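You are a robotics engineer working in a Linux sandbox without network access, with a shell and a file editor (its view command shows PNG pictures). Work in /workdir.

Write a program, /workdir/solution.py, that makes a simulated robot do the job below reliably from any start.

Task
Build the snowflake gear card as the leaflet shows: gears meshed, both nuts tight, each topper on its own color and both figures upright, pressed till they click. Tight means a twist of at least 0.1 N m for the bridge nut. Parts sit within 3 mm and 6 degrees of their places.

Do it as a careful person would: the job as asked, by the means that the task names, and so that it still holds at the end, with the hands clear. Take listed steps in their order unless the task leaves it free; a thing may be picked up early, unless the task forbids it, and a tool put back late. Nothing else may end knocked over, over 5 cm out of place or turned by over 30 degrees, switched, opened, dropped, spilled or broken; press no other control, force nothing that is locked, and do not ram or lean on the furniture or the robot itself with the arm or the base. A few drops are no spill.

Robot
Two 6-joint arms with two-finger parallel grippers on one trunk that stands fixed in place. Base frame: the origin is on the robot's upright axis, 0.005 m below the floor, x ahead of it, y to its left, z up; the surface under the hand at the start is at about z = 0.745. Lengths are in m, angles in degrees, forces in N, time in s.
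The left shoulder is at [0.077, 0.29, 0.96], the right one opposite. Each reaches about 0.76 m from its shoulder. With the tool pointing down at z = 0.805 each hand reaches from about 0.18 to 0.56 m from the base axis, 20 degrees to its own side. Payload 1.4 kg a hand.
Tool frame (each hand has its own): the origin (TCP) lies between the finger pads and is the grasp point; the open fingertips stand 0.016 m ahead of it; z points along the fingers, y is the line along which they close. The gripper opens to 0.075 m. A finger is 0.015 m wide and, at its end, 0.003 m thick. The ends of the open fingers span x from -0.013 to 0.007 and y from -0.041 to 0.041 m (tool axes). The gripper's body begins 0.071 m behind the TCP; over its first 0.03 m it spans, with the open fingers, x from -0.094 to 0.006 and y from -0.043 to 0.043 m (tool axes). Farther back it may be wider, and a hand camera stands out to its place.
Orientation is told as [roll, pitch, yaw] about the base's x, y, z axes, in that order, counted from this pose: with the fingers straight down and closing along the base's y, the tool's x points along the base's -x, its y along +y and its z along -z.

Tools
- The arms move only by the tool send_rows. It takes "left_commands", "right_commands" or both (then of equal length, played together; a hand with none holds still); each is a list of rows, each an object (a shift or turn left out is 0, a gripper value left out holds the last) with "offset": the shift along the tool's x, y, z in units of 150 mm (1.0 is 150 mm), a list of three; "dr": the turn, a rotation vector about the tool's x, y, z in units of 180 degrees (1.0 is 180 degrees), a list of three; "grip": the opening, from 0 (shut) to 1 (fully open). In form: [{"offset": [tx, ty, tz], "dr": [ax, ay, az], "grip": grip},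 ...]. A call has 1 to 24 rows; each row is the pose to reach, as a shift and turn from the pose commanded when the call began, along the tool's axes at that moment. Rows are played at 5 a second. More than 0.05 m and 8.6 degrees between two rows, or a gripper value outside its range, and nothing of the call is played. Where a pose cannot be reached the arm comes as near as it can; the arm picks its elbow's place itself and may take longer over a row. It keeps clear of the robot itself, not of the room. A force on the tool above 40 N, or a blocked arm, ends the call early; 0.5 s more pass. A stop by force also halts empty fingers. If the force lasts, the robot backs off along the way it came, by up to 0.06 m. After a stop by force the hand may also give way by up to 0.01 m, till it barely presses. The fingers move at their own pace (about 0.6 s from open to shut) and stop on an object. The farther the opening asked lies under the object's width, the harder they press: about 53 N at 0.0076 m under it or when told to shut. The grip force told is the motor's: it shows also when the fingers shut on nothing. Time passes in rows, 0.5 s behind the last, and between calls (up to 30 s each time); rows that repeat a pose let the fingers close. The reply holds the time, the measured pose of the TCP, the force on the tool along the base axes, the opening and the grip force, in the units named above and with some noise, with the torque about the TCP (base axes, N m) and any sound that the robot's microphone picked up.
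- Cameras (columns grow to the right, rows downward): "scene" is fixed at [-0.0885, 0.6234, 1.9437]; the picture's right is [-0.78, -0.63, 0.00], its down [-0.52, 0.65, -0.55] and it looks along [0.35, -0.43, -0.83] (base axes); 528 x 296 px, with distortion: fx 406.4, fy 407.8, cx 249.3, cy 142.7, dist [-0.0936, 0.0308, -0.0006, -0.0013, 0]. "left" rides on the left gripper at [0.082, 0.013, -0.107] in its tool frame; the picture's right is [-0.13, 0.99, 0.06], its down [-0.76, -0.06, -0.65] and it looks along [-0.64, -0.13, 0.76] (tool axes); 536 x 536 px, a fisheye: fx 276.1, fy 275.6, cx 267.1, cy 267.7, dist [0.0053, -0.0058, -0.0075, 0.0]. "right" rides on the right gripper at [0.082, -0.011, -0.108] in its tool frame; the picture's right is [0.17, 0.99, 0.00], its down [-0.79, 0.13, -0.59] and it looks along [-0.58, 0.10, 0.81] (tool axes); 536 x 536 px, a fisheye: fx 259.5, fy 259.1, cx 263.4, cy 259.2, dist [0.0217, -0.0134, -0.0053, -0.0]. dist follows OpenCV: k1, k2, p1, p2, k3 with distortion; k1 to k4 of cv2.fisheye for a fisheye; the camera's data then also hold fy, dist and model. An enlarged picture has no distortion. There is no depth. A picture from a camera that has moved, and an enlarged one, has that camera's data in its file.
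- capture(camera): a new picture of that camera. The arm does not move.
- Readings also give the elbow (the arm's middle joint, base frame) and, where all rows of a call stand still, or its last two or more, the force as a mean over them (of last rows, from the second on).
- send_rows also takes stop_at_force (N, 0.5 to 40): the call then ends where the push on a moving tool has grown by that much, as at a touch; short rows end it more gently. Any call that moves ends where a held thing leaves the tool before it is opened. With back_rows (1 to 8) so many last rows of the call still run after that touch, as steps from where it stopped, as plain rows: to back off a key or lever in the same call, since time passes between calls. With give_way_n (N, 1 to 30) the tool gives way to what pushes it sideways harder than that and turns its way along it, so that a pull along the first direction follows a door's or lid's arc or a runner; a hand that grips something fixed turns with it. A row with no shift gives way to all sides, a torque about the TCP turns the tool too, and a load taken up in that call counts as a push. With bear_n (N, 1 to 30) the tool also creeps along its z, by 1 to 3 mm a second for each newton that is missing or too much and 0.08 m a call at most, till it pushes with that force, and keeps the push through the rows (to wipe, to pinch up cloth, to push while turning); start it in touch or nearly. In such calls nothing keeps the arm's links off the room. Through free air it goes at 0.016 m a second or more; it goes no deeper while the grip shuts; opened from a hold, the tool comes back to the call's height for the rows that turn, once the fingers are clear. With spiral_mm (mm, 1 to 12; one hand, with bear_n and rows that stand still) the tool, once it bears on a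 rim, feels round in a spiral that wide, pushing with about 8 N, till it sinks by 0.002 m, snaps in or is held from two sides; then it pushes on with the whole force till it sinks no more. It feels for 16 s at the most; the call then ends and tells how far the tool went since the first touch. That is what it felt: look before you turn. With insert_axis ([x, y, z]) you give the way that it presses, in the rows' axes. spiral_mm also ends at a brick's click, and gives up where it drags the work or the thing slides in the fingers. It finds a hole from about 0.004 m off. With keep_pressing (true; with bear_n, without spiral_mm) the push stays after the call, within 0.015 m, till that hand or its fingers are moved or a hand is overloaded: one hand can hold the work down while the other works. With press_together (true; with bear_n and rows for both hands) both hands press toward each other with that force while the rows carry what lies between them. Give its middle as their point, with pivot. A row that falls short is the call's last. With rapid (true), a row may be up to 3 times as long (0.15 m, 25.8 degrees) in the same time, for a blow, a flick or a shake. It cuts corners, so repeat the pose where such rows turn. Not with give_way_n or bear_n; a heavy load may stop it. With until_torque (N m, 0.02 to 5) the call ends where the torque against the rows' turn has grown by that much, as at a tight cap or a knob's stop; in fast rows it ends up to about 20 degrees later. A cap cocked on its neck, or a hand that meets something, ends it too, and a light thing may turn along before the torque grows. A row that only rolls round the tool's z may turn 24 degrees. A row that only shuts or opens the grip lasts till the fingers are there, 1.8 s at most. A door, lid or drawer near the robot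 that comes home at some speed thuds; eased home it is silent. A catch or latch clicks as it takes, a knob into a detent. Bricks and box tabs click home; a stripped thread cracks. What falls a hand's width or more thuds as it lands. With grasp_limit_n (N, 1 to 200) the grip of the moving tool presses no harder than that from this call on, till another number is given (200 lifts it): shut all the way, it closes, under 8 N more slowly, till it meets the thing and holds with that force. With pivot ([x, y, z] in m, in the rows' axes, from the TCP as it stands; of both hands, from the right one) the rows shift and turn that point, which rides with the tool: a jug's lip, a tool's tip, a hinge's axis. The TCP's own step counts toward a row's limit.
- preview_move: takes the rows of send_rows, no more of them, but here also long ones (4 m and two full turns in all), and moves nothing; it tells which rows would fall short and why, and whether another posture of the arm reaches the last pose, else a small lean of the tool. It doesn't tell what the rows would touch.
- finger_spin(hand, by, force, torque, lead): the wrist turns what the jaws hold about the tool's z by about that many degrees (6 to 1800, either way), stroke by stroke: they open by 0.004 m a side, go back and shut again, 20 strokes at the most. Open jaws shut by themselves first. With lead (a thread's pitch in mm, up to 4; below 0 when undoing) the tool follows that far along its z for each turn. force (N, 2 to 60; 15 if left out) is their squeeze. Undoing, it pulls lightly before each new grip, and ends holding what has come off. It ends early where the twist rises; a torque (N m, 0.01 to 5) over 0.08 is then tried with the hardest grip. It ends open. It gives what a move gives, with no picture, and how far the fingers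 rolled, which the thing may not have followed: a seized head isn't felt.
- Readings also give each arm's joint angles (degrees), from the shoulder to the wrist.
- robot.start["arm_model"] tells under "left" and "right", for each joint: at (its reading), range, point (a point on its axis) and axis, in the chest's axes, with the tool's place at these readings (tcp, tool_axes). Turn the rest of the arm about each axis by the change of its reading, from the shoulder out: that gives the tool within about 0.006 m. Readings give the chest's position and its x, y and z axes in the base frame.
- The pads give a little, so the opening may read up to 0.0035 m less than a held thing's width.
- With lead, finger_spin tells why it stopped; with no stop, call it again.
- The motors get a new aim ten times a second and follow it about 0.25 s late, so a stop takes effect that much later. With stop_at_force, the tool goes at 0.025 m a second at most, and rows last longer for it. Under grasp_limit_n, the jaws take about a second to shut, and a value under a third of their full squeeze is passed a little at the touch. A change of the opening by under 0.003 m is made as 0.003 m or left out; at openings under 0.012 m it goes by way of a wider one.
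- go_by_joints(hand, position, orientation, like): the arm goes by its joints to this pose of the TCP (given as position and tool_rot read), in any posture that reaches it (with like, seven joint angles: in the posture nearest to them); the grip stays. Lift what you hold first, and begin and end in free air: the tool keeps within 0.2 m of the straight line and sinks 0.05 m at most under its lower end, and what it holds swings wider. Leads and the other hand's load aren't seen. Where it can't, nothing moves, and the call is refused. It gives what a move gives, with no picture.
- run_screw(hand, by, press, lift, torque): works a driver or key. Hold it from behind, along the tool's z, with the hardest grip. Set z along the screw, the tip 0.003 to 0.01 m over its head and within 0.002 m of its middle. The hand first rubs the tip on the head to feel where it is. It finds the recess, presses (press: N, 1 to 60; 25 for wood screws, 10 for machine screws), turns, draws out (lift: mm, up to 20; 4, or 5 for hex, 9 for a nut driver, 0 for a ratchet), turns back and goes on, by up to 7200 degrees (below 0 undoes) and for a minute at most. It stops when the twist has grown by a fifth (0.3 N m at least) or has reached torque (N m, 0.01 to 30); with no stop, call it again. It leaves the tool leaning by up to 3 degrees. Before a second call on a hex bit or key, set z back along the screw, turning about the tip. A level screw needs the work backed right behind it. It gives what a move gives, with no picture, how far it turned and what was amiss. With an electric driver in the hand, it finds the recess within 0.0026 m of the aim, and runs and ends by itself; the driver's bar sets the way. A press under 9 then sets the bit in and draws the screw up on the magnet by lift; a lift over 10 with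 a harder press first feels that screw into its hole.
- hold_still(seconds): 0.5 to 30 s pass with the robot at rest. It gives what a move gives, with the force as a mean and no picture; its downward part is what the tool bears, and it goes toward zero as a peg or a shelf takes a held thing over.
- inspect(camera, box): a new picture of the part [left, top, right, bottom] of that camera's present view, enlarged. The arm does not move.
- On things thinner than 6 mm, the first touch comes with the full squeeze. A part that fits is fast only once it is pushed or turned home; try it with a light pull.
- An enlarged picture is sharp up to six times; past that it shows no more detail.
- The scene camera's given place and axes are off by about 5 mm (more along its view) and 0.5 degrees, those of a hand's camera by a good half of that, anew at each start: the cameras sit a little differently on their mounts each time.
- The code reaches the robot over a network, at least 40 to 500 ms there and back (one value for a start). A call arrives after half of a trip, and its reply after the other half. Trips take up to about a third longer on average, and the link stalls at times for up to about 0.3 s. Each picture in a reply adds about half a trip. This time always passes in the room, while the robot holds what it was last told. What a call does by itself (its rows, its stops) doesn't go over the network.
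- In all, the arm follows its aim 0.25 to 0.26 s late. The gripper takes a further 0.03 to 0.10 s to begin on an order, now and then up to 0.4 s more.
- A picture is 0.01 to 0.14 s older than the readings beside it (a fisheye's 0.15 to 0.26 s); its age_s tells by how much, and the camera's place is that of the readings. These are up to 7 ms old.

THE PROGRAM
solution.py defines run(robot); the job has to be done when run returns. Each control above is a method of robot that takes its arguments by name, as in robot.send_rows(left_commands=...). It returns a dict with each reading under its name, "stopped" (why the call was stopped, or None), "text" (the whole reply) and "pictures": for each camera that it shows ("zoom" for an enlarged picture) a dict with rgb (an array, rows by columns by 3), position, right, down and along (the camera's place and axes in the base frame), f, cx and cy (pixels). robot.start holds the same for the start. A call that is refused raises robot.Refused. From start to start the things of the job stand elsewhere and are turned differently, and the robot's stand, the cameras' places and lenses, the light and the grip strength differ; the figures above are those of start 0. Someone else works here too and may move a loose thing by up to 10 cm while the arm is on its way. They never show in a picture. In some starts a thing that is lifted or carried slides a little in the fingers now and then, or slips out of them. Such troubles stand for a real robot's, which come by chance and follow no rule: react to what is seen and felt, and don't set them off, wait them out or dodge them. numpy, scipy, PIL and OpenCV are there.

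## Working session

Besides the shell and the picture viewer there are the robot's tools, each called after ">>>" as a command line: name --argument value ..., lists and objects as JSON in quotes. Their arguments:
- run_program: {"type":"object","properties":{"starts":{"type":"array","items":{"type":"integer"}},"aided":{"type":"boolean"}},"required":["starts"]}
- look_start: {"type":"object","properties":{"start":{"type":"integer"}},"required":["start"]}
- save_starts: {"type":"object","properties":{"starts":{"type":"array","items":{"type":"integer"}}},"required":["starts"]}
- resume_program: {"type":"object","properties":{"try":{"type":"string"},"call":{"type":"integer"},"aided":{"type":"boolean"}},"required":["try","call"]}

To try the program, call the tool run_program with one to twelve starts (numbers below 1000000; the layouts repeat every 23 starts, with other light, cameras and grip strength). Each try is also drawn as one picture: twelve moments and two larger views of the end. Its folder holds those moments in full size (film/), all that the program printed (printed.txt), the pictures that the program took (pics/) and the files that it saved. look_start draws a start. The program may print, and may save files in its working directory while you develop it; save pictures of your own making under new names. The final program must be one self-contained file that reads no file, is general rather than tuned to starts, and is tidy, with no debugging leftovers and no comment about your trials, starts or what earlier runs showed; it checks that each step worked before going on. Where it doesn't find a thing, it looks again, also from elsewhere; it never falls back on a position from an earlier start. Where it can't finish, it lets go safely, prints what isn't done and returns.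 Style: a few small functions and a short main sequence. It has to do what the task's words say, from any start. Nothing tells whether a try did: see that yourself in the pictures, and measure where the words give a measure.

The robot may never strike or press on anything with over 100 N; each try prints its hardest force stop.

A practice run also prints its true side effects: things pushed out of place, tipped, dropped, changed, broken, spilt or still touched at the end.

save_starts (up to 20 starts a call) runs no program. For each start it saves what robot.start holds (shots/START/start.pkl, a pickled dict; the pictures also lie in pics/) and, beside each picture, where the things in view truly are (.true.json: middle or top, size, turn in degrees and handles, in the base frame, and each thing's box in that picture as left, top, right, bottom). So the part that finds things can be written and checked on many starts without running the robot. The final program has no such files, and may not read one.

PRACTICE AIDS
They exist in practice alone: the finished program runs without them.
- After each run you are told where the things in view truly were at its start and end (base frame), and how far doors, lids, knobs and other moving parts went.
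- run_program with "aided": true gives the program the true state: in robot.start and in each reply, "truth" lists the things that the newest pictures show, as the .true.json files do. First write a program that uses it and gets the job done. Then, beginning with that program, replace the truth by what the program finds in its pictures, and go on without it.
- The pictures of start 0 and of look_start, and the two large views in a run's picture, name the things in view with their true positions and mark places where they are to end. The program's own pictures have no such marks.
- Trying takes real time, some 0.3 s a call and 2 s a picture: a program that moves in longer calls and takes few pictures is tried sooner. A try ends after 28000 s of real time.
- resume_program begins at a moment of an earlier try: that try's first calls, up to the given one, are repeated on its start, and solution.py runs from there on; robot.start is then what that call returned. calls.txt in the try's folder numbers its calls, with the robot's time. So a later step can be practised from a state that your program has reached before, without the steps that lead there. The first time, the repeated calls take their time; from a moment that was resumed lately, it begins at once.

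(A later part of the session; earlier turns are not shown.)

>>> run_program --starts '[172,195,218,241,264,287,500008,333]'

```text
start 172: the program ran to its end; ended at 354 s after 137 calls; force stops 0; side effects: none; picture: runs/044_start172/film.png
truly, at the start (base frame, m): red gear middle [0.444, 0.279, 0.767], turned -111.0 degrees; green gear middle [0.581, 0.319, 0.767], turned 105.0 degrees; yellow gear middle [0.321, 0.36, 0.767], turned 142.0 degrees; blue gear middle [0.452, 0.342, 0.767], turned 165.0 degrees; pink gear middle [0.519, 0.219, 0.767], turned 37.0 degrees; teal gear middle [0.364, 0.26, 0.767], turned -111.0 degrees; steel spacer middle [0.23, 0.223, 0.761], turned -177.0 degrees; steel spacer middle [0.185, -0.221, 0.761], turned -146.0 degrees; white bridge strip middle [0.219, -0.039, 0.767], turned 81.0 degrees; red snowflake topper middle [0.315, -0.03, 0.766], turned -19.0 degrees; green snowflake topper middle [0.348, -0.221, 0.761], turned -4.0 degrees; yellow snowflake topper middle [0.507, -0.201, 0.761], turned 120.0 degrees; blue snowflake topper middle [0.506, -0.248, 0.761], turned 56.0 degrees; pink snowflake topper middle [0.441, -0.275, 0.761], turned 16.0 degrees; teal snowflake topper middle [0.503, -0.082, 0.761], turned -19.0 degrees; bridge nut middle [0.457, -0.332, 0.755], turned 37.0 degrees
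truly, at the end (base frame, m): red gear middle [0.444, 0.279, 0.767], turned -111.0 degrees; green gear middle [0.581, 0.319, 0.767], turned 105.0 degrees; blue gear middle [0.452, 0.342, 0.767], turned 165.0 degrees; pink gear middle [0.519, 0.219, 0.767], turned 37.0 degrees; teal gear middle [0.364, 0.26, 0.767], turned -111.0 degrees; steel spacer middle [0.185, -0.221, 0.761], turned -146.0 degrees; white bridge strip middle [0.401, -0.257, 0.757], turned -97.0 degrees; red snowflake topper middle [0.315, -0.03, 0.766], turned -19.0 degrees; green snowflake topper middle [0.348, -0.221, 0.761], turned -4.0 degrees; yellow snowflake topper middle [0.507, -0.201, 0.761], turned 120.0 degrees; blue snowflake topper middle [0.506, -0.248, 0.761], turned 56.0 degrees; pink snowflake topper middle [0.441, -0.275, 0.761], turned 16.0 degrees; teal snowflake topper middle [0.503, -0.082, 0.761], turned -19.0 degrees; bridge nut middle [0.457, -0.332, 0.755], turned 37.0 degrees; bridge nut middle [0.351, -0.133, 0.761], turned 4.0 degrees; gingerbread figure middle [0.234, -0.101, 0.76], turned -99.0 degrees
The card is built.

start 195: the program ran to its end; ended at 312 s after 137 calls; force stops 0; side effects: none; picture: runs/044_start195/film.png
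truly, at the start (base frame, m): red gear middle [0.444, 0.279, 0.767], turned -111.0 degrees; green gear middle [0.581, 0.319, 0.767], turned 105.0 degrees; yellow gear middle [0.321, 0.36, 0.767], turned 142.0 degrees; blue gear middle [0.452, 0.342, 0.767], turned 165.0 degrees; pink gear middle [0.519, 0.219, 0.767], turned 37.0 degrees; teal gear middle [0.364, 0.26, 0.767], turned -111.0 degrees; steel spacer middle [0.23, 0.223, 0.761], turned -177.0 degrees; steel spacer middle [0.185, -0.221, 0.761], turned -146.0 degrees; white bridge strip middle [0.219, -0.039, 0.767], turned 81.0 degrees; red snowflake topper middle [0.315, -0.03, 0.766], turned -19.0 degrees; green snowflake topper middle [0.348, -0.221, 0.761], turned -4.0 degrees; yellow snowflake topper middle [0.507, -0.201, 0.761], turned 120.0 degrees; blue snowflake topper middle [0.506, -0.248, 0.761], turned 56.0 degrees; pink snowflake topper middle [0.441, -0.275, 0.761], turned 16.0 degrees; teal snowflake topper middle [0.503, -0.082, 0.761], turned -19.0 degrees; bridge nut middle [0.457, -0.332, 0.755], turned 37.0 degrees
truly, at the end (base frame, m): red gear middle [0.444, 0.279, 0.767], turned -111.0 degrees; green gear middle [0.581, 0.319, 0.767], turned 105.0 degrees; yellow gear middle [0.321, 0.36, 0.767], turned 142.0 degrees; blue gear middle [0.452, 0.342, 0.767], turned 165.0 degrees; pink gear middle [0.519, 0.219, 0.767], turned 37.0 degrees; teal gear middle [0.364, 0.26, 0.767], turned -111.0 degrees; steel spacer middle [0.185, -0.221, 0.761], turned -146.0 degrees; white bridge strip middle [0.4, -0.256, 0.757], turned -96.0 degrees; red snowflake topper middle [0.315, -0.03, 0.766], turned -19.0 degrees; green snowflake topper middle [0.348, -0.221, 0.761], turned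 -4.0 degrees; yellow snowflake topper middle [0.507, -0.201, 0.761], turned 120.0 degrees; blue snowflake topper middle [0.506, -0.248, 0.761], turned 56.0 degrees; pink snowflake topper middle [0.441, -0.275, 0.761], turned 16.0 degrees; teal snowflake topper middle [0.503, -0.082, 0.761], turned -19.0 degrees; bridge nut middle [0.457, -0.332, 0.755], turned 37.0 degrees; bridge nut middle [0.351, -0.133, 0.761], turned 4.0 degrees
The card is built.

start 218: the program ran to its end; ended at 302 s after 137 calls; force stops 0; side effects: none; picture: runs/044_start218/film.png
truly, at the start (base frame, m): red gear middle [0.444, 0.279, 0.767], turned -111.0 degrees; green gear middle [0.581, 0.319, 0.767], turned 105.0 degrees; yellow gear middle [0.321, 0.36, 0.767], turned 142.0 degrees; blue gear middle [0.452, 0.342, 0.767], turned 165.0 degrees; pink gear middle [0.519, 0.219, 0.767], turned 37.0 degrees; teal gear middle [0.364, 0.26, 0.767], turned -111.0 degrees; steel spacer middle [0.23, 0.223, 0.761], turned -177.0 degrees; steel spacer middle [0.185, -0.221, 0.761], turned -146.0 degrees; white bridge strip middle [0.219, -0.039, 0.767], turned 81.0 degrees; red snowflake topper middle [0.315, -0.03, 0.766], turned -19.0 degrees; green snowflake topper middle [0.348, -0.221, 0.761], turned -4.0 degrees; yellow snowflake topper middle [0.507, -0.201, 0.761], turned 120.0 degrees; blue snowflake topper middle [0.506, -0.248, 0.761], turned 56.0 degrees; pink snowflake topper middle [0.441, -0.275, 0.761], turned 16.0 degrees; teal snowflake topper middle [0.503, -0.082, 0.761], turned -19.0 degrees; bridge nut middle [0.457, -0.332, 0.755], turned 37.0 degrees
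truly, at the end (base frame, m): red gear middle [0.444, 0.279, 0.767], turned -111.0 degrees; green gear middle [0.581, 0.319, 0.767], turned 105.0 degrees; yellow gear middle [0.321, 0.36, 0.767], turned 142.0 degrees; blue gear middle [0.452, 0.342, 0.767], turned 165.0 degrees; pink gear middle [0.519, 0.219, 0.767], turned 37.0 degrees; teal gear middle [0.364, 0.26, 0.767], turned -111.0 degrees; steel spacer middle [0.23, 0.223, 0.761], turned -177.0 degrees; steel spacer middle [0.185, -0.221, 0.761], turned -146.0 degrees; white bridge strip middle [0.402, -0.257, 0.757], turned -97.0 degrees; red snowflake topper middle [0.315, -0.03, 0.766], turned -19.0 degrees; green snowflake topper middle [0.348, -0.221, 0.761], turned -4.0 degrees; yellow snowflake topper middle [0.507, -0.201, 0.761], turned 120.0 degrees; blue snowflake topper middle [0.506, -0.248, 0.761], turned 56.0 degrees; pink snowflake topper middle [0.441, -0.275, 0.761], turned 16.0 degrees; teal snowflake topper middle [0.503, -0.082, 0.761], turned -19.0 degrees; bridge nut middle [0.457, -0.332, 0.755], turned 37.0 degrees
The card is built.

start 241: the program ran to its end; ended at 347 s after 137 calls; force stops 0; side effects: none; picture: runs/044_start241/film.png
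truly, at the start (base frame, m): red gear middle [0.444, 0.279, 0.767], turned -111.0 degrees; green gear middle [0.581, 0.319, 0.767], turned 105.0 degrees; yellow gear middle [0.321, 0.36, 0.767], turned 142.0 degrees; blue gear middle [0.452, 0.342, 0.767], turned 165.0 degrees; pink gear middle [0.519, 0.219, 0.767], turned 37.0 degrees; teal gear middle [0.364, 0.26, 0.767], turned -111.0 degrees; steel spacer middle [0.23, 0.223, 0.761], turned -177.0 degrees; steel spacer middle [0.185, -0.221, 0.761], turned -146.0 degrees; white bridge strip middle [0.219, -0.039, 0.767], turned 81.0 degrees; red snowflake topper middle [0.315, -0.03, 0.766], turned -19.0 degrees; green snowflake topper middle [0.348, -0.221, 0.761], turned -4.0 degrees; yellow snowflake topper middle [0.507, -0.201, 0.761], turned 120.0 degrees; blue snowflake topper middle [0.506, -0.248, 0.761], turned 56.0 degrees; pink snowflake topper middle [0.441, -0.275, 0.761], turned 16.0 degrees; teal snowflake topper middle [0.503, -0.082, 0.761], turned -19.0 degrees; bridge nut middle [0.457, -0.332, 0.755], turned 37.0 degrees
truly, at the end (base frame, m): red gear middle [0.444, 0.279, 0.767], turned -111.0 degrees; green gear middle [0.581, 0.319, 0.767], turned 105.0 degrees; yellow gear middle [0.321, 0.36, 0.767], turned 142.0 degrees; blue gear middle [0.452, 0.342, 0.767], turned 165.0 degrees; pink gear middle [0.519, 0.219, 0.767], turned 37.0 degrees; teal gear middle [0.364, 0.26, 0.767], turned -111.0 degrees; steel spacer middle [0.185, -0.221, 0.761], turned -146.0 degrees; white bridge strip middle [0.402, -0.257, 0.757], turned -96.0 degrees; red snowflake topper middle [0.315, -0.03, 0.766], turned -19.0 degrees; green snowflake topper middle [0.348, -0.221, 0.761], turned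 -4.0 degrees; yellow snowflake topper middle [0.507, -0.201, 0.761], turned 120.0 degrees; blue snowflake topper middle [0.506, -0.248, 0.761], turned 56.0 degrees; pink snowflake topper middle [0.441, -0.275, 0.761], turned 16.0 degrees; teal snowflake topper middle [0.503, -0.082, 0.761], turned -19.0 degrees; bridge nut middle [0.457, -0.332, 0.755], turned 37.0 degrees; bridge nut middle [0.351, -0.133, 0.761], turned 4.0 degrees
The card is built.

start 264: the program ran to its end; ended at 294 s after 137 calls; force stops 0; side effects: none; picture: runs/044_start264/film.png
truly, at the start (base frame, m): red gear middle [0.444, 0.279, 0.767], turned -111.0 degrees; green gear middle [0.581, 0.319, 0.767], turned 105.0 degrees; yellow gear middle [0.321, 0.36, 0.767], turned 142.0 degrees; blue gear middle [0.452, 0.342, 0.767], turned 165.0 degrees; pink gear middle [0.519, 0.219, 0.767], turned 37.0 degrees; teal gear middle [0.364, 0.26, 0.767], turned -111.0 degrees; steel spacer middle [0.23, 0.223, 0.761], turned -177.0 degrees; steel spacer middle [0.185, -0.221, 0.761], turned -146.0 degrees; white bridge strip middle [0.219, -0.039, 0.767], turned 81.0 degrees; red snowflake topper middle [0.315, -0.03, 0.766], turned -19.0 degrees; green snowflake topper middle [0.348, -0.221, 0.761], turned -4.0 degrees; yellow snowflake topper middle [0.507, -0.201, 0.761], turned 120.0 degrees; blue snowflake topper middle [0.506, -0.248, 0.761], turned 56.0 degrees; pink snowflake topper middle [0.441, -0.275, 0.761], turned 16.0 degrees; teal snowflake topper middle [0.503, -0.082, 0.761], turned -19.0 degrees; bridge nut middle [0.457, -0.332, 0.755], turned 37.0 degrees
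truly, at the end (base frame, m): red gear middle [0.444, 0.279, 0.767], turned -111.0 degrees; green gear middle [0.581, 0.319, 0.767], turned 105.0 degrees; yellow gear middle [0.321, 0.36, 0.767], turned 142.0 degrees; blue gear middle [0.452, 0.342, 0.767], turned 165.0 degrees; pink gear middle [0.519, 0.219, 0.767], turned 37.0 degrees; teal gear middle [0.364, 0.26, 0.767], turned -111.0 degrees; steel spacer middle [0.185, -0.221, 0.761], turned -146.0 degrees; white bridge strip middle [0.402, -0.258, 0.757], turned -97.0 degrees; red snowflake topper middle [0.315, -0.03, 0.766], turned -19.0 degrees; green snowflake topper middle [0.348, -0.221, 0.761], turned -4.0 degrees; yellow snowflake topper middle [0.507, -0.201, 0.761], turned 120.0 degrees; blue snowflake topper middle [0.506, -0.248, 0.761], turned 56.0 degrees; pink snowflake topper middle [0.441, -0.275, 0.761], turned 16.0 degrees; teal snowflake topper middle [0.503, -0.082, 0.761], turned -19.0 degrees; bridge nut middle [0.457, -0.332, 0.755], turned 37.0 degrees; bridge nut middle [0.351, -0.133, 0.761], turned 4.0 degrees
The card is built.

start 287: the program ran to its end; ended at 305 s after 137 calls; force stops 0; side effects: none; picture: runs/044_start287/film.png
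truly, at the start (base frame, m): red gear middle [0.444, 0.279, 0.767], turned -111.0 degrees; green gear middle [0.581, 0.319, 0.767], turned 105.0 degrees; yellow gear middle [0.321, 0.36, 0.767], turned 142.0 degrees; blue gear middle [0.452, 0.342, 0.767], turned 165.0 degrees; pink gear middle [0.519, 0.219, 0.767], turned 37.0 degrees; teal gear middle [0.364, 0.26, 0.767], turned -111.0 degrees; steel spacer middle [0.23, 0.223, 0.761], turned -177.0 degrees; steel spacer middle [0.185, -0.221, 0.761], turned -146.0 degrees; white bridge strip middle [0.219, -0.039, 0.767], turned 81.0 degrees; red snowflake topper middle [0.315, -0.03, 0.766], turned -19.0 degrees; green snowflake topper middle [0.348, -0.221, 0.761], turned -4.0 degrees; yellow snowflake topper middle [0.507, -0.201, 0.761], turned 120.0 degrees; blue snowflake topper middle [0.506, -0.248, 0.761], turned 56.0 degrees; pink snowflake topper middle [0.441, -0.275, 0.761], turned 16.0 degrees; teal snowflake topper middle [0.503, -0.082, 0.761], turned -19.0 degrees; bridge nut middle [0.457, -0.332, 0.755], turned 37.0 degrees
truly, at the end (base frame, m): red gear middle [0.444, 0.279, 0.767], turned -111.0 degrees; green gear middle [0.581, 0.319, 0.767], turned 105.0 degrees; yellow gear middle [0.321, 0.36, 0.767], turned 142.0 degrees; blue gear middle [0.452, 0.342, 0.767], turned 165.0 degrees; pink gear middle [0.519, 0.219, 0.767], turned 37.0 degrees; teal gear middle [0.364, 0.26, 0.767], turned -111.0 degrees; steel spacer middle [0.23, 0.223, 0.761], turned -177.0 degrees; steel spacer middle [0.185, -0.221, 0.761], turned -146.0 degrees; white bridge strip middle [0.399, -0.256, 0.757], turned -96.0 degrees; red snowflake topper middle [0.315, -0.03, 0.766], turned -19.0 degrees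; green snowflake topper middle [0.348, -0.221, 0.761], turned -4.0 degrees; yellow snowflake topper middle [0.507, -0.201, 0.761], turned 120.0 degrees; blue snowflake topper middle [0.506, -0.248, 0.761], turned 56.0 degrees; pink snowflake topper middle [0.441, -0.275, 0.761], turned 16.0 degrees; teal snowflake topper middle [0.503, -0.082, 0.761], turned -19.0 degrees; bridge nut middle [0.457, -0.332, 0.755], turned 37.0 degrees
The card is built.

start 500008: the program ran to its end; ended at 294 s after 137 calls; force stops 0; side effects: none; picture: runs/044_start500008/film.png
truly, at the start (base frame, m): red gear middle [0.444, 0.279, 0.767], turned -111.0 degrees; green gear middle [0.581, 0.319, 0.767], turned 105.0 degrees; yellow gear middle [0.321, 0.36, 0.767], turned 142.0 degrees; blue gear middle [0.452, 0.342, 0.767], turned 165.0 degrees; pink gear middle [0.519, 0.219, 0.767], turned 37.0 degrees; teal gear middle [0.364, 0.26, 0.767], turned -111.0 degrees; steel spacer middle [0.23, 0.223, 0.761], turned -177.0 degrees; steel spacer middle [0.185, -0.221, 0.761], turned -146.0 degrees; white bridge strip middle [0.219, -0.039, 0.767], turned 81.0 degrees; red snowflake topper middle [0.315, -0.03, 0.766], turned -19.0 degrees; green snowflake topper middle [0.348, -0.221, 0.761], turned -4.0 degrees; yellow snowflake topper middle [0.507, -0.201, 0.761], turned 120.0 degrees; blue snowflake topper middle [0.506, -0.248, 0.761], turned 56.0 degrees; pink snowflake topper middle [0.441, -0.275, 0.761], turned 16.0 degrees; teal snowflake topper middle [0.503, -0.082, 0.761], turned -19.0 degrees; bridge nut middle [0.457, -0.332, 0.755], turned 37.0 degrees
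truly, at the end (base frame, m): red gear middle [0.444, 0.279, 0.767], turned -111.0 degrees; green gear middle [0.581, 0.319, 0.767], turned 105.0 degrees; yellow gear middle [0.321, 0.36, 0.767], turned 142.0 degrees; blue gear middle [0.452, 0.342, 0.767], turned 165.0 degrees; pink gear middle [0.519, 0.219, 0.767], turned 37.0 degrees; teal gear middle [0.364, 0.26, 0.767], turned -111.0 degrees; steel spacer middle [0.185, -0.221, 0.761], turned -146.0 degrees; white bridge strip middle [0.4, -0.257, 0.757], turned -97.0 degrees; red snowflake topper middle [0.315, -0.03, 0.766], turned -19.0 degrees; green snowflake topper middle [0.348, -0.221, 0.761], turned -4.0 degrees; yellow snowflake topper middle [0.507, -0.201, 0.761], turned 120.0 degrees; blue snowflake topper middle [0.506, -0.248, 0.761], turned 56.0 degrees; pink snowflake topper middle [0.441, -0.275, 0.761], turned 16.0 degrees; teal snowflake topper middle [0.503, -0.082, 0.761], turned -19.0 degrees; bridge nut middle [0.457, -0.332, 0.755], turned 37.0 degrees; bridge nut middle [0.351, -0.133, 0.761], turned 4.0 degrees
The card is built.

start 333: the program ran to its end; ended at 312 s after 137 calls; force stops 0; side effects: none; picture: runs/044_start333/film.png
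truly, at the start (base frame, m): red gear middle [0.444, 0.279, 0.767], turned -111.0 degrees; green gear middle [0.581, 0.319, 0.767], turned 105.0 degrees; yellow gear middle [0.321, 0.36, 0.767], turned 142.0 degrees; blue gear middle [0.452, 0.342, 0.767], turned 165.0 degrees; pink gear middle [0.519, 0.219, 0.767], turned 37.0 degrees; teal gear middle [0.364, 0.26, 0.767], turned -111.0 degrees; steel spacer middle [0.23, 0.223, 0.761], turned -177.0 degrees; steel spacer middle [0.185, -0.221, 0.761], turned -146.0 degrees; white bridge strip middle [0.219, -0.039, 0.767], turned 81.0 degrees; red snowflake topper middle [0.315, -0.03, 0.766], turned -19.0 degrees; green snowflake topper middle [0.348, -0.221, 0.761], turned -4.0 degrees; yellow snowflake topper middle [0.507, -0.201, 0.761], turned 120.0 degrees; blue snowflake topper middle [0.506, -0.248, 0.761], turned 56.0 degrees; pink snowflake topper middle [0.441, -0.275, 0.761], turned 16.0 degrees; teal snowflake topper middle [0.503, -0.082, 0.761], turned -19.0 degrees; bridge nut middle [0.457, -0.332, 0.755], turned 37.0 degrees
truly, at the end (base frame, m): red gear middle [0.444, 0.279, 0.767], turned -111.0 degrees; green gear middle [0.581, 0.319, 0.767], turned 105.0 degrees; blue gear middle [0.452, 0.342, 0.767], turned 165.0 degrees; pink gear middle [0.519, 0.219, 0.767], turned 37.0 degrees; teal gear middle [0.364, 0.26, 0.767], turned -111.0 degrees; steel spacer middle [0.185, -0.221, 0.761], turned -146.0 degrees; white bridge strip middle [0.401, -0.258, 0.757], turned -97.0 degrees; red snowflake topper middle [0.315, -0.03, 0.766], turned -19.0 degrees; green snowflake topper middle [0.348, -0.221, 0.761], turned -4.0 degrees; yellow snowflake topper middle [0.507, -0.201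, 0.761], turned 120.0 degrees; blue snowflake topper middle [0.506, -0.248, 0.761], turned 56.0 degrees; pink snowflake topper middle [0.441, -0.275, 0.761], turned 16.0 degrees; teal snowflake topper middle [0.503, -0.082, 0.761], turned -19.0 degrees; bridge nut middle [0.457, -0.332, 0.755], turned 37.0 degrees; bridge nut middle [0.351, -0.133, 0.761], turned 4.0 degrees; gingerbread figure middle [0.234, -0.101, 0.76], turned -99.0 degrees
The card is built.
```

```bash
cd /workdir; ls; ls src tools; ls runs | tail -30; df -h . | tail -1; grep -E "PICK strip|gripped|track" runs/044*/log.txt | head -80
```

```text
pics
runs
shots
solution.py
src
start0
tools
src:
a_core.py
b_vision.py
c_kit.py
d_calib.py
e_bench.py
f_plan.py
g_handle.py
h_main.py

tools:
__pycache__
card0.py
dev.py
ed.py
final.py
fs.py
kin.py
knock.py
last.sh
lg.sh
lies.py
mock.py
mont.py
param.py
rep.py
show.py
snap.py
surv.py
tr.sh
vis0.py
042_start130
042_start131
042_start132
042_start133
042_start134
042_start135
042_start136
042_start137
042_start138
042_start142
043_start500000
043_start500002
043_start500004
043_start500006
043_start500008
043_start500010
043_start500012
043_start500014
043_start500016
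043_start500018
043_start500020
043_start500022
044_start172
044_start195
044_start218
044_start241
044_start264
044_start287
044_start333
044_start500008
/dev/vda        252G   21G   61G  25% /
runs/044_start172/log.txt:112|279   track 0.90 8 [-0.15  0.59  0.29] [-0.2  -0.33 -0.04] tilt 0.4
runs/044_start172/log.txt:112|279 PICK strip None 28.9 right lean -10 roll 0 [219.9  -37.1  766.07]
runs/044_start172/log.txt:114|300   track 0.94 6 [-1.75 -0.1   1.8 ] [ 0.4   0.1  -0.03] tilt 0.0
runs/044_start172/log.txt:117|305   track 0.88 6 [ 0.01 -0.54  0.08] [ 0.01  0.06 -0.04] tilt 0.1
runs/044_start172/log.txt:118|308   gripped 39.2 of 40.3 [-0.62  0.62 -0.72]
runs/044_start172/log.txt:120|310   track 0.83 6 [ 0.01 -0.48  0.06] [0.1  0.33 0.37] tilt 0.4
runs/044_start172/log.txt:124|323   track 0.84 6 [ 0.85 -0.77 -0.1 ] [ 0.89 -0.33 -0.28] tilt 1.1
runs/044_start172/log.txt:127|329   track 0.85 6 [ 0.03 -0.07 -0.5 ] [ 0.56 -0.51 -0.01] tilt 0.9
runs/044_start172/log.txt:131|340   track 0.92 10 [ 0.33 -0.03  0.85] [-0.61  0.58  0.02] tilt 0.1
runs/044_start195/log.txt:112|245   track 0.91 8 [-0.83  1.19 -0.25] [ 0.38 -0.29 -0.05] tilt 0.0
runs/044_start195/log.txt:112|245 PICK strip None 34.7 right lean 5 roll 8 [219.77 -36.43 766.62]
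runs/044_start195/log.txt:114|264   track 0.87 6 [-0.75  0.52  0.27] [ 0.05 -0.05 -0.07] tilt 0.1
runs/044_start195/log.txt:117|269   track 0.88 6 [-0.05 -0.41  0.03] [0.   0.04 0.02] tilt 0.0
runs/044_start195/log.txt:118|271   gripped 39.2 of 40.1 [ 0.08  0.44 -1.46]
runs/044_start195/log.txt:120|273   track 0.79 6 [ 0.62  0.2  -0.19] [-7.88  0.3  -0.42] tilt 0.1
runs/044_start195/log.txt:124|285   track 0.91 6 [ 0.2  -0.13  0.16] [-0.47 -0.08 -0.02] tilt 0.8
runs/044_start195/log.txt:127|291   track 0.96 6 [ 0.49  0.88 -3.03] [ 0.45 -0.42  0.51] tilt 0.6
runs/044_start195/log.txt:131|301   track 0.93 6 [-0.33  0.01  0.11] [-0.29  0.43  0.08] tilt 0.1
runs/044_start218/log.txt:112|238   track 0.90 8 [-0.96  1.11  0.13] [-0.02 -0.26 -0.03] tilt 0.4
runs/044_start218/log.txt:112|238 PICK strip None 29.5 right lean -10 roll 0 [219.76 -36.96 766.26]
runs/044_start218/log.txt:114|257   track 0.90 6 [-1.24  0.05  1.56] [ 0.41 -0.04 -0.04] tilt 0.0
runs/044_start218/log.txt:117|262   track 0.90 6 [-0.23 -0.07 -0.45] [0.02 0.1  0.05] tilt 0.1
runs/044_start218/log.txt:118|263   gripped 39.2 of 40.2 [ 0.33 -0.39  0.86]
runs/044_start218/log.txt:120|265   track 0.85 6 [-0.11 -1.18  0.01] [ 0.09  0.1  -0.2 ] tilt 0.2
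runs/044_start218/log.txt:124|277   track 0.84 6 [ 0.15 -0.51  0.52] [ 1.07  0.08 -0.01] tilt 0.9
runs/044_start218/log.txt:127|282   track 0.84 6 [-0.68  0.16 -0.56] [ 0.54 -0.57  0.16] tilt 1.1
runs/044_start218/log.txt:131|291   track 0.92 6 [1.2  0.08 1.68] [-0.84  0.46 -0.14] tilt 0.3
runs/044_start241/log.txt:112|273   track 0.91 8 [-0.4   0.28 -0.16] [ 0.22 -0.35  0.01] tilt 0.0
runs/044_start241/log.txt:112|273 PICK strip None 35.0 right lean 5 roll 8 [219.83 -36.61 766.66]
runs/044_start241/log.txt:114|293   track 0.91 6 [-0.45  0.57  0.11] [ 0.05 -0.02 -0.09] tilt 0.1
runs/044_start241/log.txt:117|298   track 0.90 6 [ 0.11 -0.34  0.07] [ 0.45 -0.03 -0.03] tilt 0.5
runs/044_start241/log.txt:118|301   gripped 39.1 of 40.3 [-0.13  0.26 -1.43]
runs/044_start241/log.txt:120|303   track 0.85 6 [ 0.1  -0.54 -0.  ] [-7.76  0.25 -0.65] tilt 0.1
runs/044_start241/log.txt:124|316   track 0.90 6 [ 0.12 -0.29  0.18] [0.19 0.05 0.12] tilt 0.0
runs/044_start241/log.txt:127|322   track 0.93 6 [ 0.16  0.15 -2.01] [ 0.18 -0.36  0.32] tilt 0.4
runs/044_start241/log.txt:131|333   track 0.94 6 [ 0.22 -0.43 -0.23] [-0.04  0.34  0.42] tilt 0.1
runs/044_start264/log.txt:112|228   track 0.89 8 [-0.34  0.71 -0.06] [ 0.37 -0.33 -0.02] tilt 0.0
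runs/044_start264/log.txt:112|228 PICK strip None 26.8 right lean -5 roll 0 [221.39 -33.8  767.71]
runs/044_start264/log.txt:114|248   track 0.92 6 [-1.13 -0.06  1.07] [ 0.01 -0.03 -0.07] tilt 0.1
runs/044_start264/log.txt:117|252   track 0.91 6 [-0.06  0.12  0.07] [-0.    0.1   0.03] tilt 0.0
runs/044_start264/log.txt:118|254   gripped 39.4 of 40.2 [ 0.55 -1.54 -3.48]
runs/044_start264/log.txt:120|256   track 0.87 6 [-0.34 -2.16  0.47] [ 0.22  0.98 -0.54] tilt 1.2
runs/044_start264/log.txt:124|268   track 0.86 6 [0.   0.03 0.2 ] [0.69 0.02 0.05] tilt 0.7
runs/044_start264/log.txt:127|273   track 0.89 6 [-0.18  0.24 -1.91] [ 0.62 -0.31  0.07] tilt 0.8
runs/044_start264/log.txt:131|282   track 0.92 10 [0.09 0.13 1.06] [-0.52  0.45 -0.09] tilt 0.1
runs/044_start287/log.txt:112|238   track 0.89 8 [-0.24  0.77 -0.02] [-0.46 -0.2  -0.05] tilt 0.6
runs/044_start287/log.txt:112|238 PICK strip None 35.2 right lean 5 roll 8 [219.91 -37.17 766.62]
runs/044_start287/log.txt:114|258   track 0.87 6 [-0.66  1.16  0.42] [ 0.61 -0.05 -0.11] tilt 0.0
runs/044_start287/log.txt:117|263   track 0.84 6 [-0.13 -0.44  0.06] [ 0.04  0.03 -0.  ] tilt 0.1
runs/044_start287/log.txt:118|265   gripped 39.1 of 40.2 [-0.    0.15 -1.57]
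runs/044_start287/log.txt:120|266   track 0.79 6 [ 0.66 -0.01  0.07] [-8.18  0.34 -0.52] tilt 0.6
runs/044_start287/log.txt:124|278   track 0.85 6 [ 0.06 -0.07 -0.29] [-0.75 -0.1   0.09] tilt 0.7
runs/044_start287/log.txt:127|284   track 0.86 6 [ 0.22  0.73 -3.76] [ 0.61 -0.53  0.65] tilt 0.8
runs/044_start287/log.txt:131|293   track 0.83 8 [-0.3  -0.31  0.52] [-0.6   0.41  0.16] tilt 0.1
runs/044_start333/log.txt:112|245   track 0.92 8 [0.12 0.64 0.26] [-0.34 -0.27 -0.07] tilt 0.5
runs/044_start333/log.txt:112|245 PICK strip None 34.1 right lean 0 roll 8 [222.45 -35.04 767.05]
runs/044_start333/log.txt:114|264   track 0.88 6 [-1.45  0.03  0.38] [ 0.51 -0.11 -0.06] tilt 0.0
runs/044_start333/log.txt:117|268   track 0.87 6 [0.25 0.48 0.51] [ 0.02 -0.02  0.01] tilt 0.0
runs/044_start333/log.txt:118|270   gripped 39.3 of 40.2 [ 0.2  -0.47 -0.74]
runs/044_start333/log.txt:120|272   track 0.78 6 [ 0.35 -0.56 -0.11] [-7.75  0.07 -1.2 ] tilt 0.1
runs/044_start333/log.txt:124|284   track 0.90 6 [-0.36 -0.36 -0.05] [-0.47  0.04  0.01] tilt 0.6
runs/044_start333/log.txt:127|290   track 0.96 6 [ 0.18  0.16 -2.87] [ 0.11 -0.11  0.24] tilt 0.3
runs/044_start333/log.txt:131|299   track 0.91 10 [ 0.09 -0.58 -0.02] [-0.14  0.15  0.1 ] tilt 0.2
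runs/044_start500008/log.txt:112|230   track 0.92 8 [ 0.03  0.33 -0.72] [ 0.32 -0.21 -0.01] tilt 0.2
runs/044_start500008/log.txt:112|230 PICK strip None 29.3 right lean -10 roll 0 [219.89 -37.08 766.3 ]
runs/044_start500008/log.txt:114|249   track 0.98 6 [-1.67  0.02  1.36] [ 0.76 -0.04 -0.06] tilt 0.6
runs/044_start500008/log.txt:117|254   track 0.94 6 [ 0.35 -0.01  0.13] [-0.55 -0.04 -0.04] tilt 0.1
runs/044_start500008/log.txt:118|255   gripped 39.3 of 40.1 [-0.97 -1.32 -0.62]
runs/044_start500008/log.txt:120|257   track 0.91 6 [-0.28 -0.97  0.02] [-0.44  0.14  0.54] tilt 0.2
runs/044_start500008/log.txt:124|269   track 0.88 6 [ 0.1  -0.38  0.25] [ 0.91 -0.09 -0.05] tilt 1.0
runs/044_start500008/log.txt:127|273   track 0.88 6 [-0.24 -0.32 -0.32] [ 0.55 -0.41 -0.1 ] tilt 0.8
runs/044_start500008/log.txt:131|283   track 0.91 10 [0.42 0.32 1.55] [-0.63  0.41  0.02] tilt 0.3
```

```bash
cd /workdir; grep -n -E "STRIP_EVASIONS|EVASIONS|/ 20|/20" src/*.py; diff -r src /tmp/src_bak11
```

```text
src/a_core.py:268:        rows = np.r_[0, np.cumsum(np.maximum(norm(speeds[:, :3], axis=1) / 20, norm(speeds[:, 3:], axis=1) / (4 * DEG)))]
src/c_kit.py:111:                holds=[(u, 0, -3, heading, 32.5, (u / 20) ** 2) for u in (-95, -80, *range(-60, 61, 10), 80, 95)
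src/f_plan.py:6:EVASIONS = [(0, 0, 0), (2.5, 0, 1.5), (2.5, 8, 21.5), (2.5, -8, 21.5)]  # mm higher, degrees of roll, cost
src/f_plan.py:7:STRIP_EVASIONS = EVASIONS[:2] + [(-1, 8, 7), (-1, -8, 7)]               # the higher finger too has to meet its edge
src/f_plan.py:18:    fussy, evasions = 2.5 if kind in (STRIP, MAN, MUG) else 1, STRIP_EVASIONS if kind is STRIP else EVASIONS
src/f_plan.py:139:    poses, ways = grips(NUT, bench.unit)[0][:, ::len(EVASIONS)], []
diff -r src/c_kit.py /tmp/src_bak11/c_kit.py
111,112c111
<                 holds=[(u, 0, -3, heading, 32.5, (u / 20) ** 2) for u in (-95, -80, *range(-60, 61, 10), 80, 95)
<                        for heading in (0, np.pi)])
---
>                 holds=[(u, 0, -3, heading, 32.5, (u / 20) ** 2) for u in range(-60, 61, 10) for heading in (0, np.pi)])
diff -r src/f_plan.py /tmp/src_bak11/f_plan.py
6,7c6
< EVASIONS = [(0, 0, 0), (2.5, 0, 1.5), (2.5, 8, 21.5), (2.5, -8, 21.5)]  # mm higher, degrees of roll, cost
< STRIP_EVASIONS = EVASIONS[:2] + [(-1, 8, 7), (-1, -8, 7)]               # the higher finger too has to meet its edge
---
> EVASIONS = [(0, 0), (2.5, 0), (2.5, 8), (2.5, -8)]  # mm higher, degrees of roll
18,19c17,18
<     fussy, evasions = 2.5 if kind in (STRIP, MAN, MUG) else 1, STRIP_EVASIONS if kind is STRIP else EVASIONS
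<     for (x, y, z, heading, _, cost), (lean, lean_cost), (rise, roll, extra) in itertools.product(kind.holds, leans, evasions):
---
>     fussy = 2.5 if kind in (STRIP, MAN, MUG) else 1
>     for (x, y, z, heading, _, cost), (lean, lean_cost), (rise, roll) in itertools.product(kind.holds, leans, EVASIONS):
23c22
<         costs.append(cost + fussy * (lean_cost + extra))
---
>         costs.append(cost + fussy * (lean_cost + .6 * rise + 2.5 * abs(roll)))
```

```bash
cd /workdir; wc src/*.py; cat src/c_kit.py | sed -n 95,135p; cat src/f_plan.py
```

```text
  312  1672 13692 src/a_core.py
  207  1442 10776 src/b_vision.py
  309  2453 17568 src/c_kit.py
   52   370  2901 src/d_calib.py
  247  1753 13757 src/e_bench.py
  163  1342  9681 src/f_plan.py
  414  2443 18864 src/g_handle.py
   96   540  4396 src/h_main.py
 1800 12015 91635 total

def topper_kind():
    forks = [4.66 + np.array([1.3, 2.7]) * np.exp(.82j * side) for side in (1, -1)]
    strokes = [np.multiply(stroke, np.exp(1j * n * np.pi / 3))[::way]
               for stroke in [(1, 3.6), (6, 8.2)] + forks for n in range(6) for way in (1, -1)]
    flake = [polyline(ends - .41j * np.sign(np.diff(ends)), 8.9, DARKER, .9, False) for ends in strokes]
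    return Kind("topper", flake + [circle(10.3, 8.73, step=.7), circle(10.45, 4.05, step=.7)], [(0, 0, 10.45, 4.05, 8.72)],
                mark=(0, 0, 8.9), period=np.pi / 3, bars=(.28, .53), solids=[(0, 0, 10.45, 0, 8.9)], holds=all_round(2.8, 20.9),
                slide=(3.7, .9), count=6)


def strip_kind():
    star = -84.05 + np.tile((6.18j, 2.68j), 5) * np.exp(1j * np.arange(10) * np.pi / 5)
    holes = [circle(5.5, 3.1, ANY, (u, v - 20.2)) for u, v in PINS] + [circle(2.88, 3.1, ANY, (u, 0), .6) for u, _ in STUDS]
    return Kind("strip", [rectangle(108.6, 16.26, 3.1, DARKER, 2), polyline(star, 3.1, LIGHTER, .4)] + holes,
                mark=(-84, 0, 3.1), bars=(.42, .8), solids=[(0, 0, 0, 0, 3.1, 108.6, 16.26)], slide=(12.9, 0),
                holds=[(u, 0, -3, heading, 32.5, (u / 20) ** 2) for u in (-95, -80, *range(-60, 61, 10), 80, 95)
                       for heading in (0, np.pi)])


def figure_kind(name, picture, solids, firm_headings):
    """A figure is its printed picture with a white border."""
    printed, holds = polyline(picture, 8.1, LIGHTER, .8), []
    edges = np.c_[printed[:, :3] + 1.2 * np.cross(printed[:, 3:6], Z), printed[:, 3:6], -printed[:, 6:]]
    edges = edges[KDTree(printed[:, :3]).query(edges[:, :3])[0] > 1.18]
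    for heading in HEADINGS:
        along, across, _ = apply(frame(turn=-Z * heading), edges[:, :3]).T
        low, high = across[abs(along) < 6].min(), across[abs(along) < 6].max()
        middle = apply(frame(turn=Z * heading), (0, (low + high) / 2, 2.9))
        holds.append((*middle, heading, high - low, 0 if round(heading / DEG) % 180 in firm_headings else 12))
    return Kind(name, [printed, edges], mark=(0, 0, 8.1), bars=(.5, .72), solids=solids, holds=holds, slide=(4, .9))


def fallen_nuts():
    def tipped(angle, height=0):
        pose = frame(turn=-X * angle * DEG) @ frame(Z * -5.8)
        return raised(pose, height - apply(pose, below.edges[:, :3])[:, 2].min())

    tiers = [(0, 0, 5.85, 0, 2.3), (0, 0, 9.19, 2.8, 8.8)]
    below = Shape([circle(2.55, 0, DARKER, step=.4)] + [circle(tier[2], z) for tier in tiers for z in tier[3:]], tiers)
    whole = Shape([np.vstack([below.edges, circle(2.53, 9.3, step=.4)]) * (np.arange(9) < 6)], tiers)
# ---------------------------------------------------------------- choosing grips

LEANS = np.arange(45, -66, -5) * DEG
LEAN_COSTS = ((LEANS / DEG - 10) / 15) ** 2
LEVEL = 16       # how many of the leans suit a part that lies level
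EVASIONS = [(0, 0, 0), (2.5, 0, 1.5), (2.5, 8, 21.5), (2.5, -8, 21.5)]  # mm higher, degrees of roll, cost
STRIP_EVASIONS = EVASIONS[:2] + [(-1, 8, 7), (-1, -8, 7)]               # the higher finger too has to meet its edge
PLAY = 3.5       # mm between each open finger and the part
PAD_GIVE = 1.7   # mm by which the opening reads less than a held part's width
STOP_COST = 4    # the cost of putting a part down and taking it anew
TIGHT_SPOT = 70  # the cost of a pose in which the hand may graze something


@functools.lru_cache(None)
def grips(kind, unit, count=LEVEL):
    """Poses of the hand in a part's frame, by hold and by lean and evasion; and what speaks against each."""
    poses, costs, leans = [], [], zip(LEANS[:count], LEAN_COSTS)
    fussy, evasions = 2.5 if kind in (STRIP, MAN, MUG) else 1, STRIP_EVASIONS if kind is STRIP else EVASIONS
    for (x, y, z, heading, _, cost), (lean, lean_cost), (rise, roll, extra) in itertools.product(kind.holds, leans, evasions):
        contact = min(2 + lean / DEG / 8, 7)
        corner = max((edge - contact) * np.sin(lean) for edge in (-3, 7))
        poses.append(hand_pose((x * unit, y * unit, z * unit + corner + rise), heading, lean, roll * DEG) @ frame((-contact, 0, -15)))
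        costs.append(cost + fussy * (lean_cost + extra))
    return np.reshape(poses, (len(kind.holds), -1, 4, 4)), np.reshape(costs, (len(kind.holds), -1))


def grips_on(bench, part):
    return grips(part.kind, bench.unit, LEVEL + int(tilt(part.pose) / (5 * DEG)))


def view_blocked(bench, arm, poses, part):
    """At which poses of a hand other things stand between its camera and the part at its fingertips."""
    return bench.clearance(apply_each(poses, np.linspace(arm.mount[:3, 3], 10 * Z, 16)[1:-4]), part) < 2


def awkwardness(bench, arm, poses, part=None):
    """What speaks against each pose of a hand that is around a part, or shut; infinite where it is impossible."""
    opening = part.kind.holds[:, 4].max() * bench.unit + 2 * PLAY if part else 0
    margin = np.minimum(arm.margin(poses), arm.margin(raised(poses, 40)))
    cost, usable = np.full(margin.shape, np.inf), margin > DEG
    poses = poses[usable]
    q, air = arm.solve_roughly(poses) / DEG, np.minimum(bench.elbow_room(arm, poses, opening), body_gap(arm, raised(poses, 30)))
    room = bench.clearance(apply_each(poses, hand_points(arm, opening)), part)
    in_sight = past_plate(poses[:, :3, 3] - 12 * X, raised(poses @ arm.mount, 30)[:, :3, 3])
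    stretch = (np.minimum(q[:, 2] + 25, 0) / 12) ** 2
    posture = (6 * DEG / margin[usable]) ** 2 + ((q[:, [0, 4, 5]] / (80, 45, 150)) ** 2).sum(1) + stretch
    limits = (20 / air + 12 * (arm.margin(frame((15, 0, 40)) @ poses) < 0)) * (1 + bench.mishaps)
    crowding = 6 * np.clip(1 - room / 5.5, 0, 2) ** 2 + TIGHT_SPOT * (room < -1) + 4 * view_blocked(bench, arm, poses, part)
    backward, sideways = poses[:, 2, :2].T
    if part and part.kind in FALLEN:
        askew = 150 * sideways ** 2 + 150 * np.minimum(backward + .6, 0) ** 2
    else:
        askew = 30 * sideways ** 2 + 150 * np.maximum(backward - .5, 0) ** 2
    cost[usable] = np.where((air > .5) & (room > -3) & in_sight, posture + limits + crowding + askew, np.inf)
    return cost


def grip_costs(bench, part, pose):
    """The awkwardness of each arm's grips on a part at a pose."""
    return np.array([awkwardness(bench, arm, pose @ grips_on(bench, part)[0], part) for arm in bench.arms])


def carry_costs(bench, part, taking, setting):
    """What speaks against carrying a part by each grip. A round part may be set down turned any way."""
    if part.kind in GEARS:
        setting = np.max([np.roll(setting, n, 1) for n in (-1, 0, 1)], 0)
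    if part.kind.period < np.pi:
        setting = setting.min(1, keepdims=True)
    return grips_on(bench, part)[1] + taking + setting


def best_grip(bench, part, goal):
    """The best way to carry a part to a goal: cost, arm, the hand's pose in the part's frame, the part's width there."""
    costs = carry_costs(bench, part, grip_costs(bench, part, part.pose), grip_costs(bench, part, goal))
    change = 4 * bench.mishaps * np.random.default_rng(bench.mishaps).random((*costs.shape[:2], 1))
    side, hold, lean = np.unravel_index((costs + change).argmin(), costs.shape)
    return costs.min(), bench.arms[side], grips_on(bench, part)[0][hold, lean], part.kind.holds[hold, 4] * bench.unit


def free_places(bench, part):
    """Poses at which there is room for a part, its middle well on the board."""
    plane, (board, *_) = bench.board
    grid = np.array(list(itertools.product(range(-160, 161, 8), range(-40, 41, 8), [1])))
    places = plane @ [frame((u, v, 0), Z * turn) for u in range(-330, 331, 30) for v in range(-190, 111, 30)
                      if gap(np.array([u, v, 0]), (*board[:3], -99, 99, *board[5:])) < -35
                      for turn in (HEADINGS[u // 30 % 2::2] if part.kind.period > np.pi or part.kind in FALLEN else [0])]
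    footprints = apply_each(places, grid[Part(part.kind, frame()).gap(grid, bench.unit) < 10])
    free = (bench.clearance(footprints, part) > 3) & (bench.from_leaflet(footprints)[1].min(1) > 10)
    return np.random.default_rng(len(bench.loose)).permutation(places[free & (footprints[..., 0].min(1) > PLATE_FRONT + 10)])


def aslant(bench, part, place):
    """The pose in which a part touches down at a place if it keeps the slant that it has."""
    pose = frame(place[:3, 3], np.cross(Z, part.pose[:3, 2])) @ frame(turn=rotvec(place))
    return raised(pose, -(part.kind.edges[:, :2] @ pose[2, :2]).min() * bench.unit)


def best_stop(bench, part, goal=None):
    """The best place to put a part down, out of the way or as the first of one or two stops before a goal: cost, pose."""
    def leg(taking, setting):
        return carry_costs(bench, part, taking, setting).min()

    here = grip_costs(bench, part, part.pose)
    ideal = np.zeros_like(here)
    there = ideal if goal is None else grip_costs(bench, part, goal)
    if goal is not None and leg(here, there) <= leg(here, ideal) + leg(ideal, there) + 2 * STOP_COST:
        return np.inf, None
    places = free_places(bench, part)[:150 if part.kind is STRIP else 60]
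    if tilt(part.pose) > 8 * DEG:
        places[::2] = [aslant(bench, part, place) for place in places[::2]]
    stops = [grip_costs(bench, part, place) + 5 * tilt(place) for place in places]
    costs = np.array([leg(here, stop) + STOP_COST for stop in stops])
    last = np.array([leg(stop, there) for stop in stops])
    costs += [min(direct, *(leg(stop, stops[n]) + STOP_COST + last[n] for n in last.argsort()[:20]))
              for stop, direct in zip(stops, last)]
    return min([(np.inf, None), *zip(costs, places)], key=lambda stop: stop[0])


def tipping_place(bench, part):
    """Where a fallen part is best turned over: the place, and the pose in which it is let go there."""
    places, here, costs = free_places(bench, part)[:120], grip_costs(bench, part, part.pose), []
    goals = places @ frame(part.kind.righted[:3, 3] * bench.unit, rotvec(part.kind.righted))
    for place, goal in zip(places, goals):
        taking = np.minimum(here, grip_costs(bench, part, place) + 4 * STOP_COST)
        costs.append(carry_costs(bench, part, taking, grip_costs(bench, part, goal)).min())
    LOG("TIPPING", np.sort(costs)[:4], places[np.argmin(costs)][:3, 3], "yaw %.0f" % (yaw(places[np.argmin(costs)]) / DEG))
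    return places[np.argmin(costs)], goals[np.argmin(costs)]


def neighbours(bench, part, rises):
    """The other loose parts, nearest first, by their gap to this one when it is raised: (gap, part)."""
    points = apply(part.pose, part.kind.edges[:, :3] * bench.unit)[:, None] + np.outer(rises, Z)
    gaps = [(other.gap(points, bench.unit).min(), other) for other in bench.loose if other is not part]
    return sorted(gaps, key=lambda found: found[0])


def widest_stroke(bench, arm, nut):
    """A grip on a nut from which it can be turned clockwise a long way, and how far that is."""
    poses, ways = grips(NUT, bench.unit)[0][:, ::len(EVASIONS)], []
    costs = awkwardness(bench, arm, nut.pose @ poses, nut) + LEAN_COSTS[:LEVEL]
    for steps in range(3, 13):
        worst = np.max([np.roll(costs, n, 0) for n in range(steps + 1)], 0)
        ways.append((worst.min() + 60 / steps, poses.reshape(-1, 4, 4)[worst.argmin()], steps * HEADINGS[1]))
    cost, grip, span = min(ways, key=lambda way: way[0])
    LOG("STROKE PLAN %.1f" % cost, "lean %.0f span %.0f" % (np.arcsin(-grip[2, 0]) / DEG, span / DEG))
    if cost == np.inf:
        raise Trouble("the nut is out of reach")
    return grip, span


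def holding_pose(bench, arm, swept):
    """Where on the card shut fingertips can hold it down, away from the points that the other hand sweeps."""
    poses = np.array([hand_pose(np.array([-arm.side * u, -38, 0]) * bench.unit, heading, lean) @ frame((-6, 0, -15))
                      for u in (45, 90) for heading in HEADINGS for lean in LEANS[:LEVEL]])
    room = KDTree(swept).query(apply_each(bench.card @ poses, hand_points(arm, 0)))[0].min(-1)
    costs = awkwardness(bench, arm, bench.card @ poses) + (60 / room) ** 4 + abs(poses[:, 0, 3]) / 30
    costs += np.resize(LEAN_COSTS[:LEVEL], len(poses))
    LOG("HOLD PLAN %.1f" % costs.min(), poses[costs.argmin()][:3, 3], "room %.0f" % room[costs.argmin()])
    if costs.min() == np.inf:
        raise Trouble("the card cannot be held")
    return poses[costs.argmin()]
```

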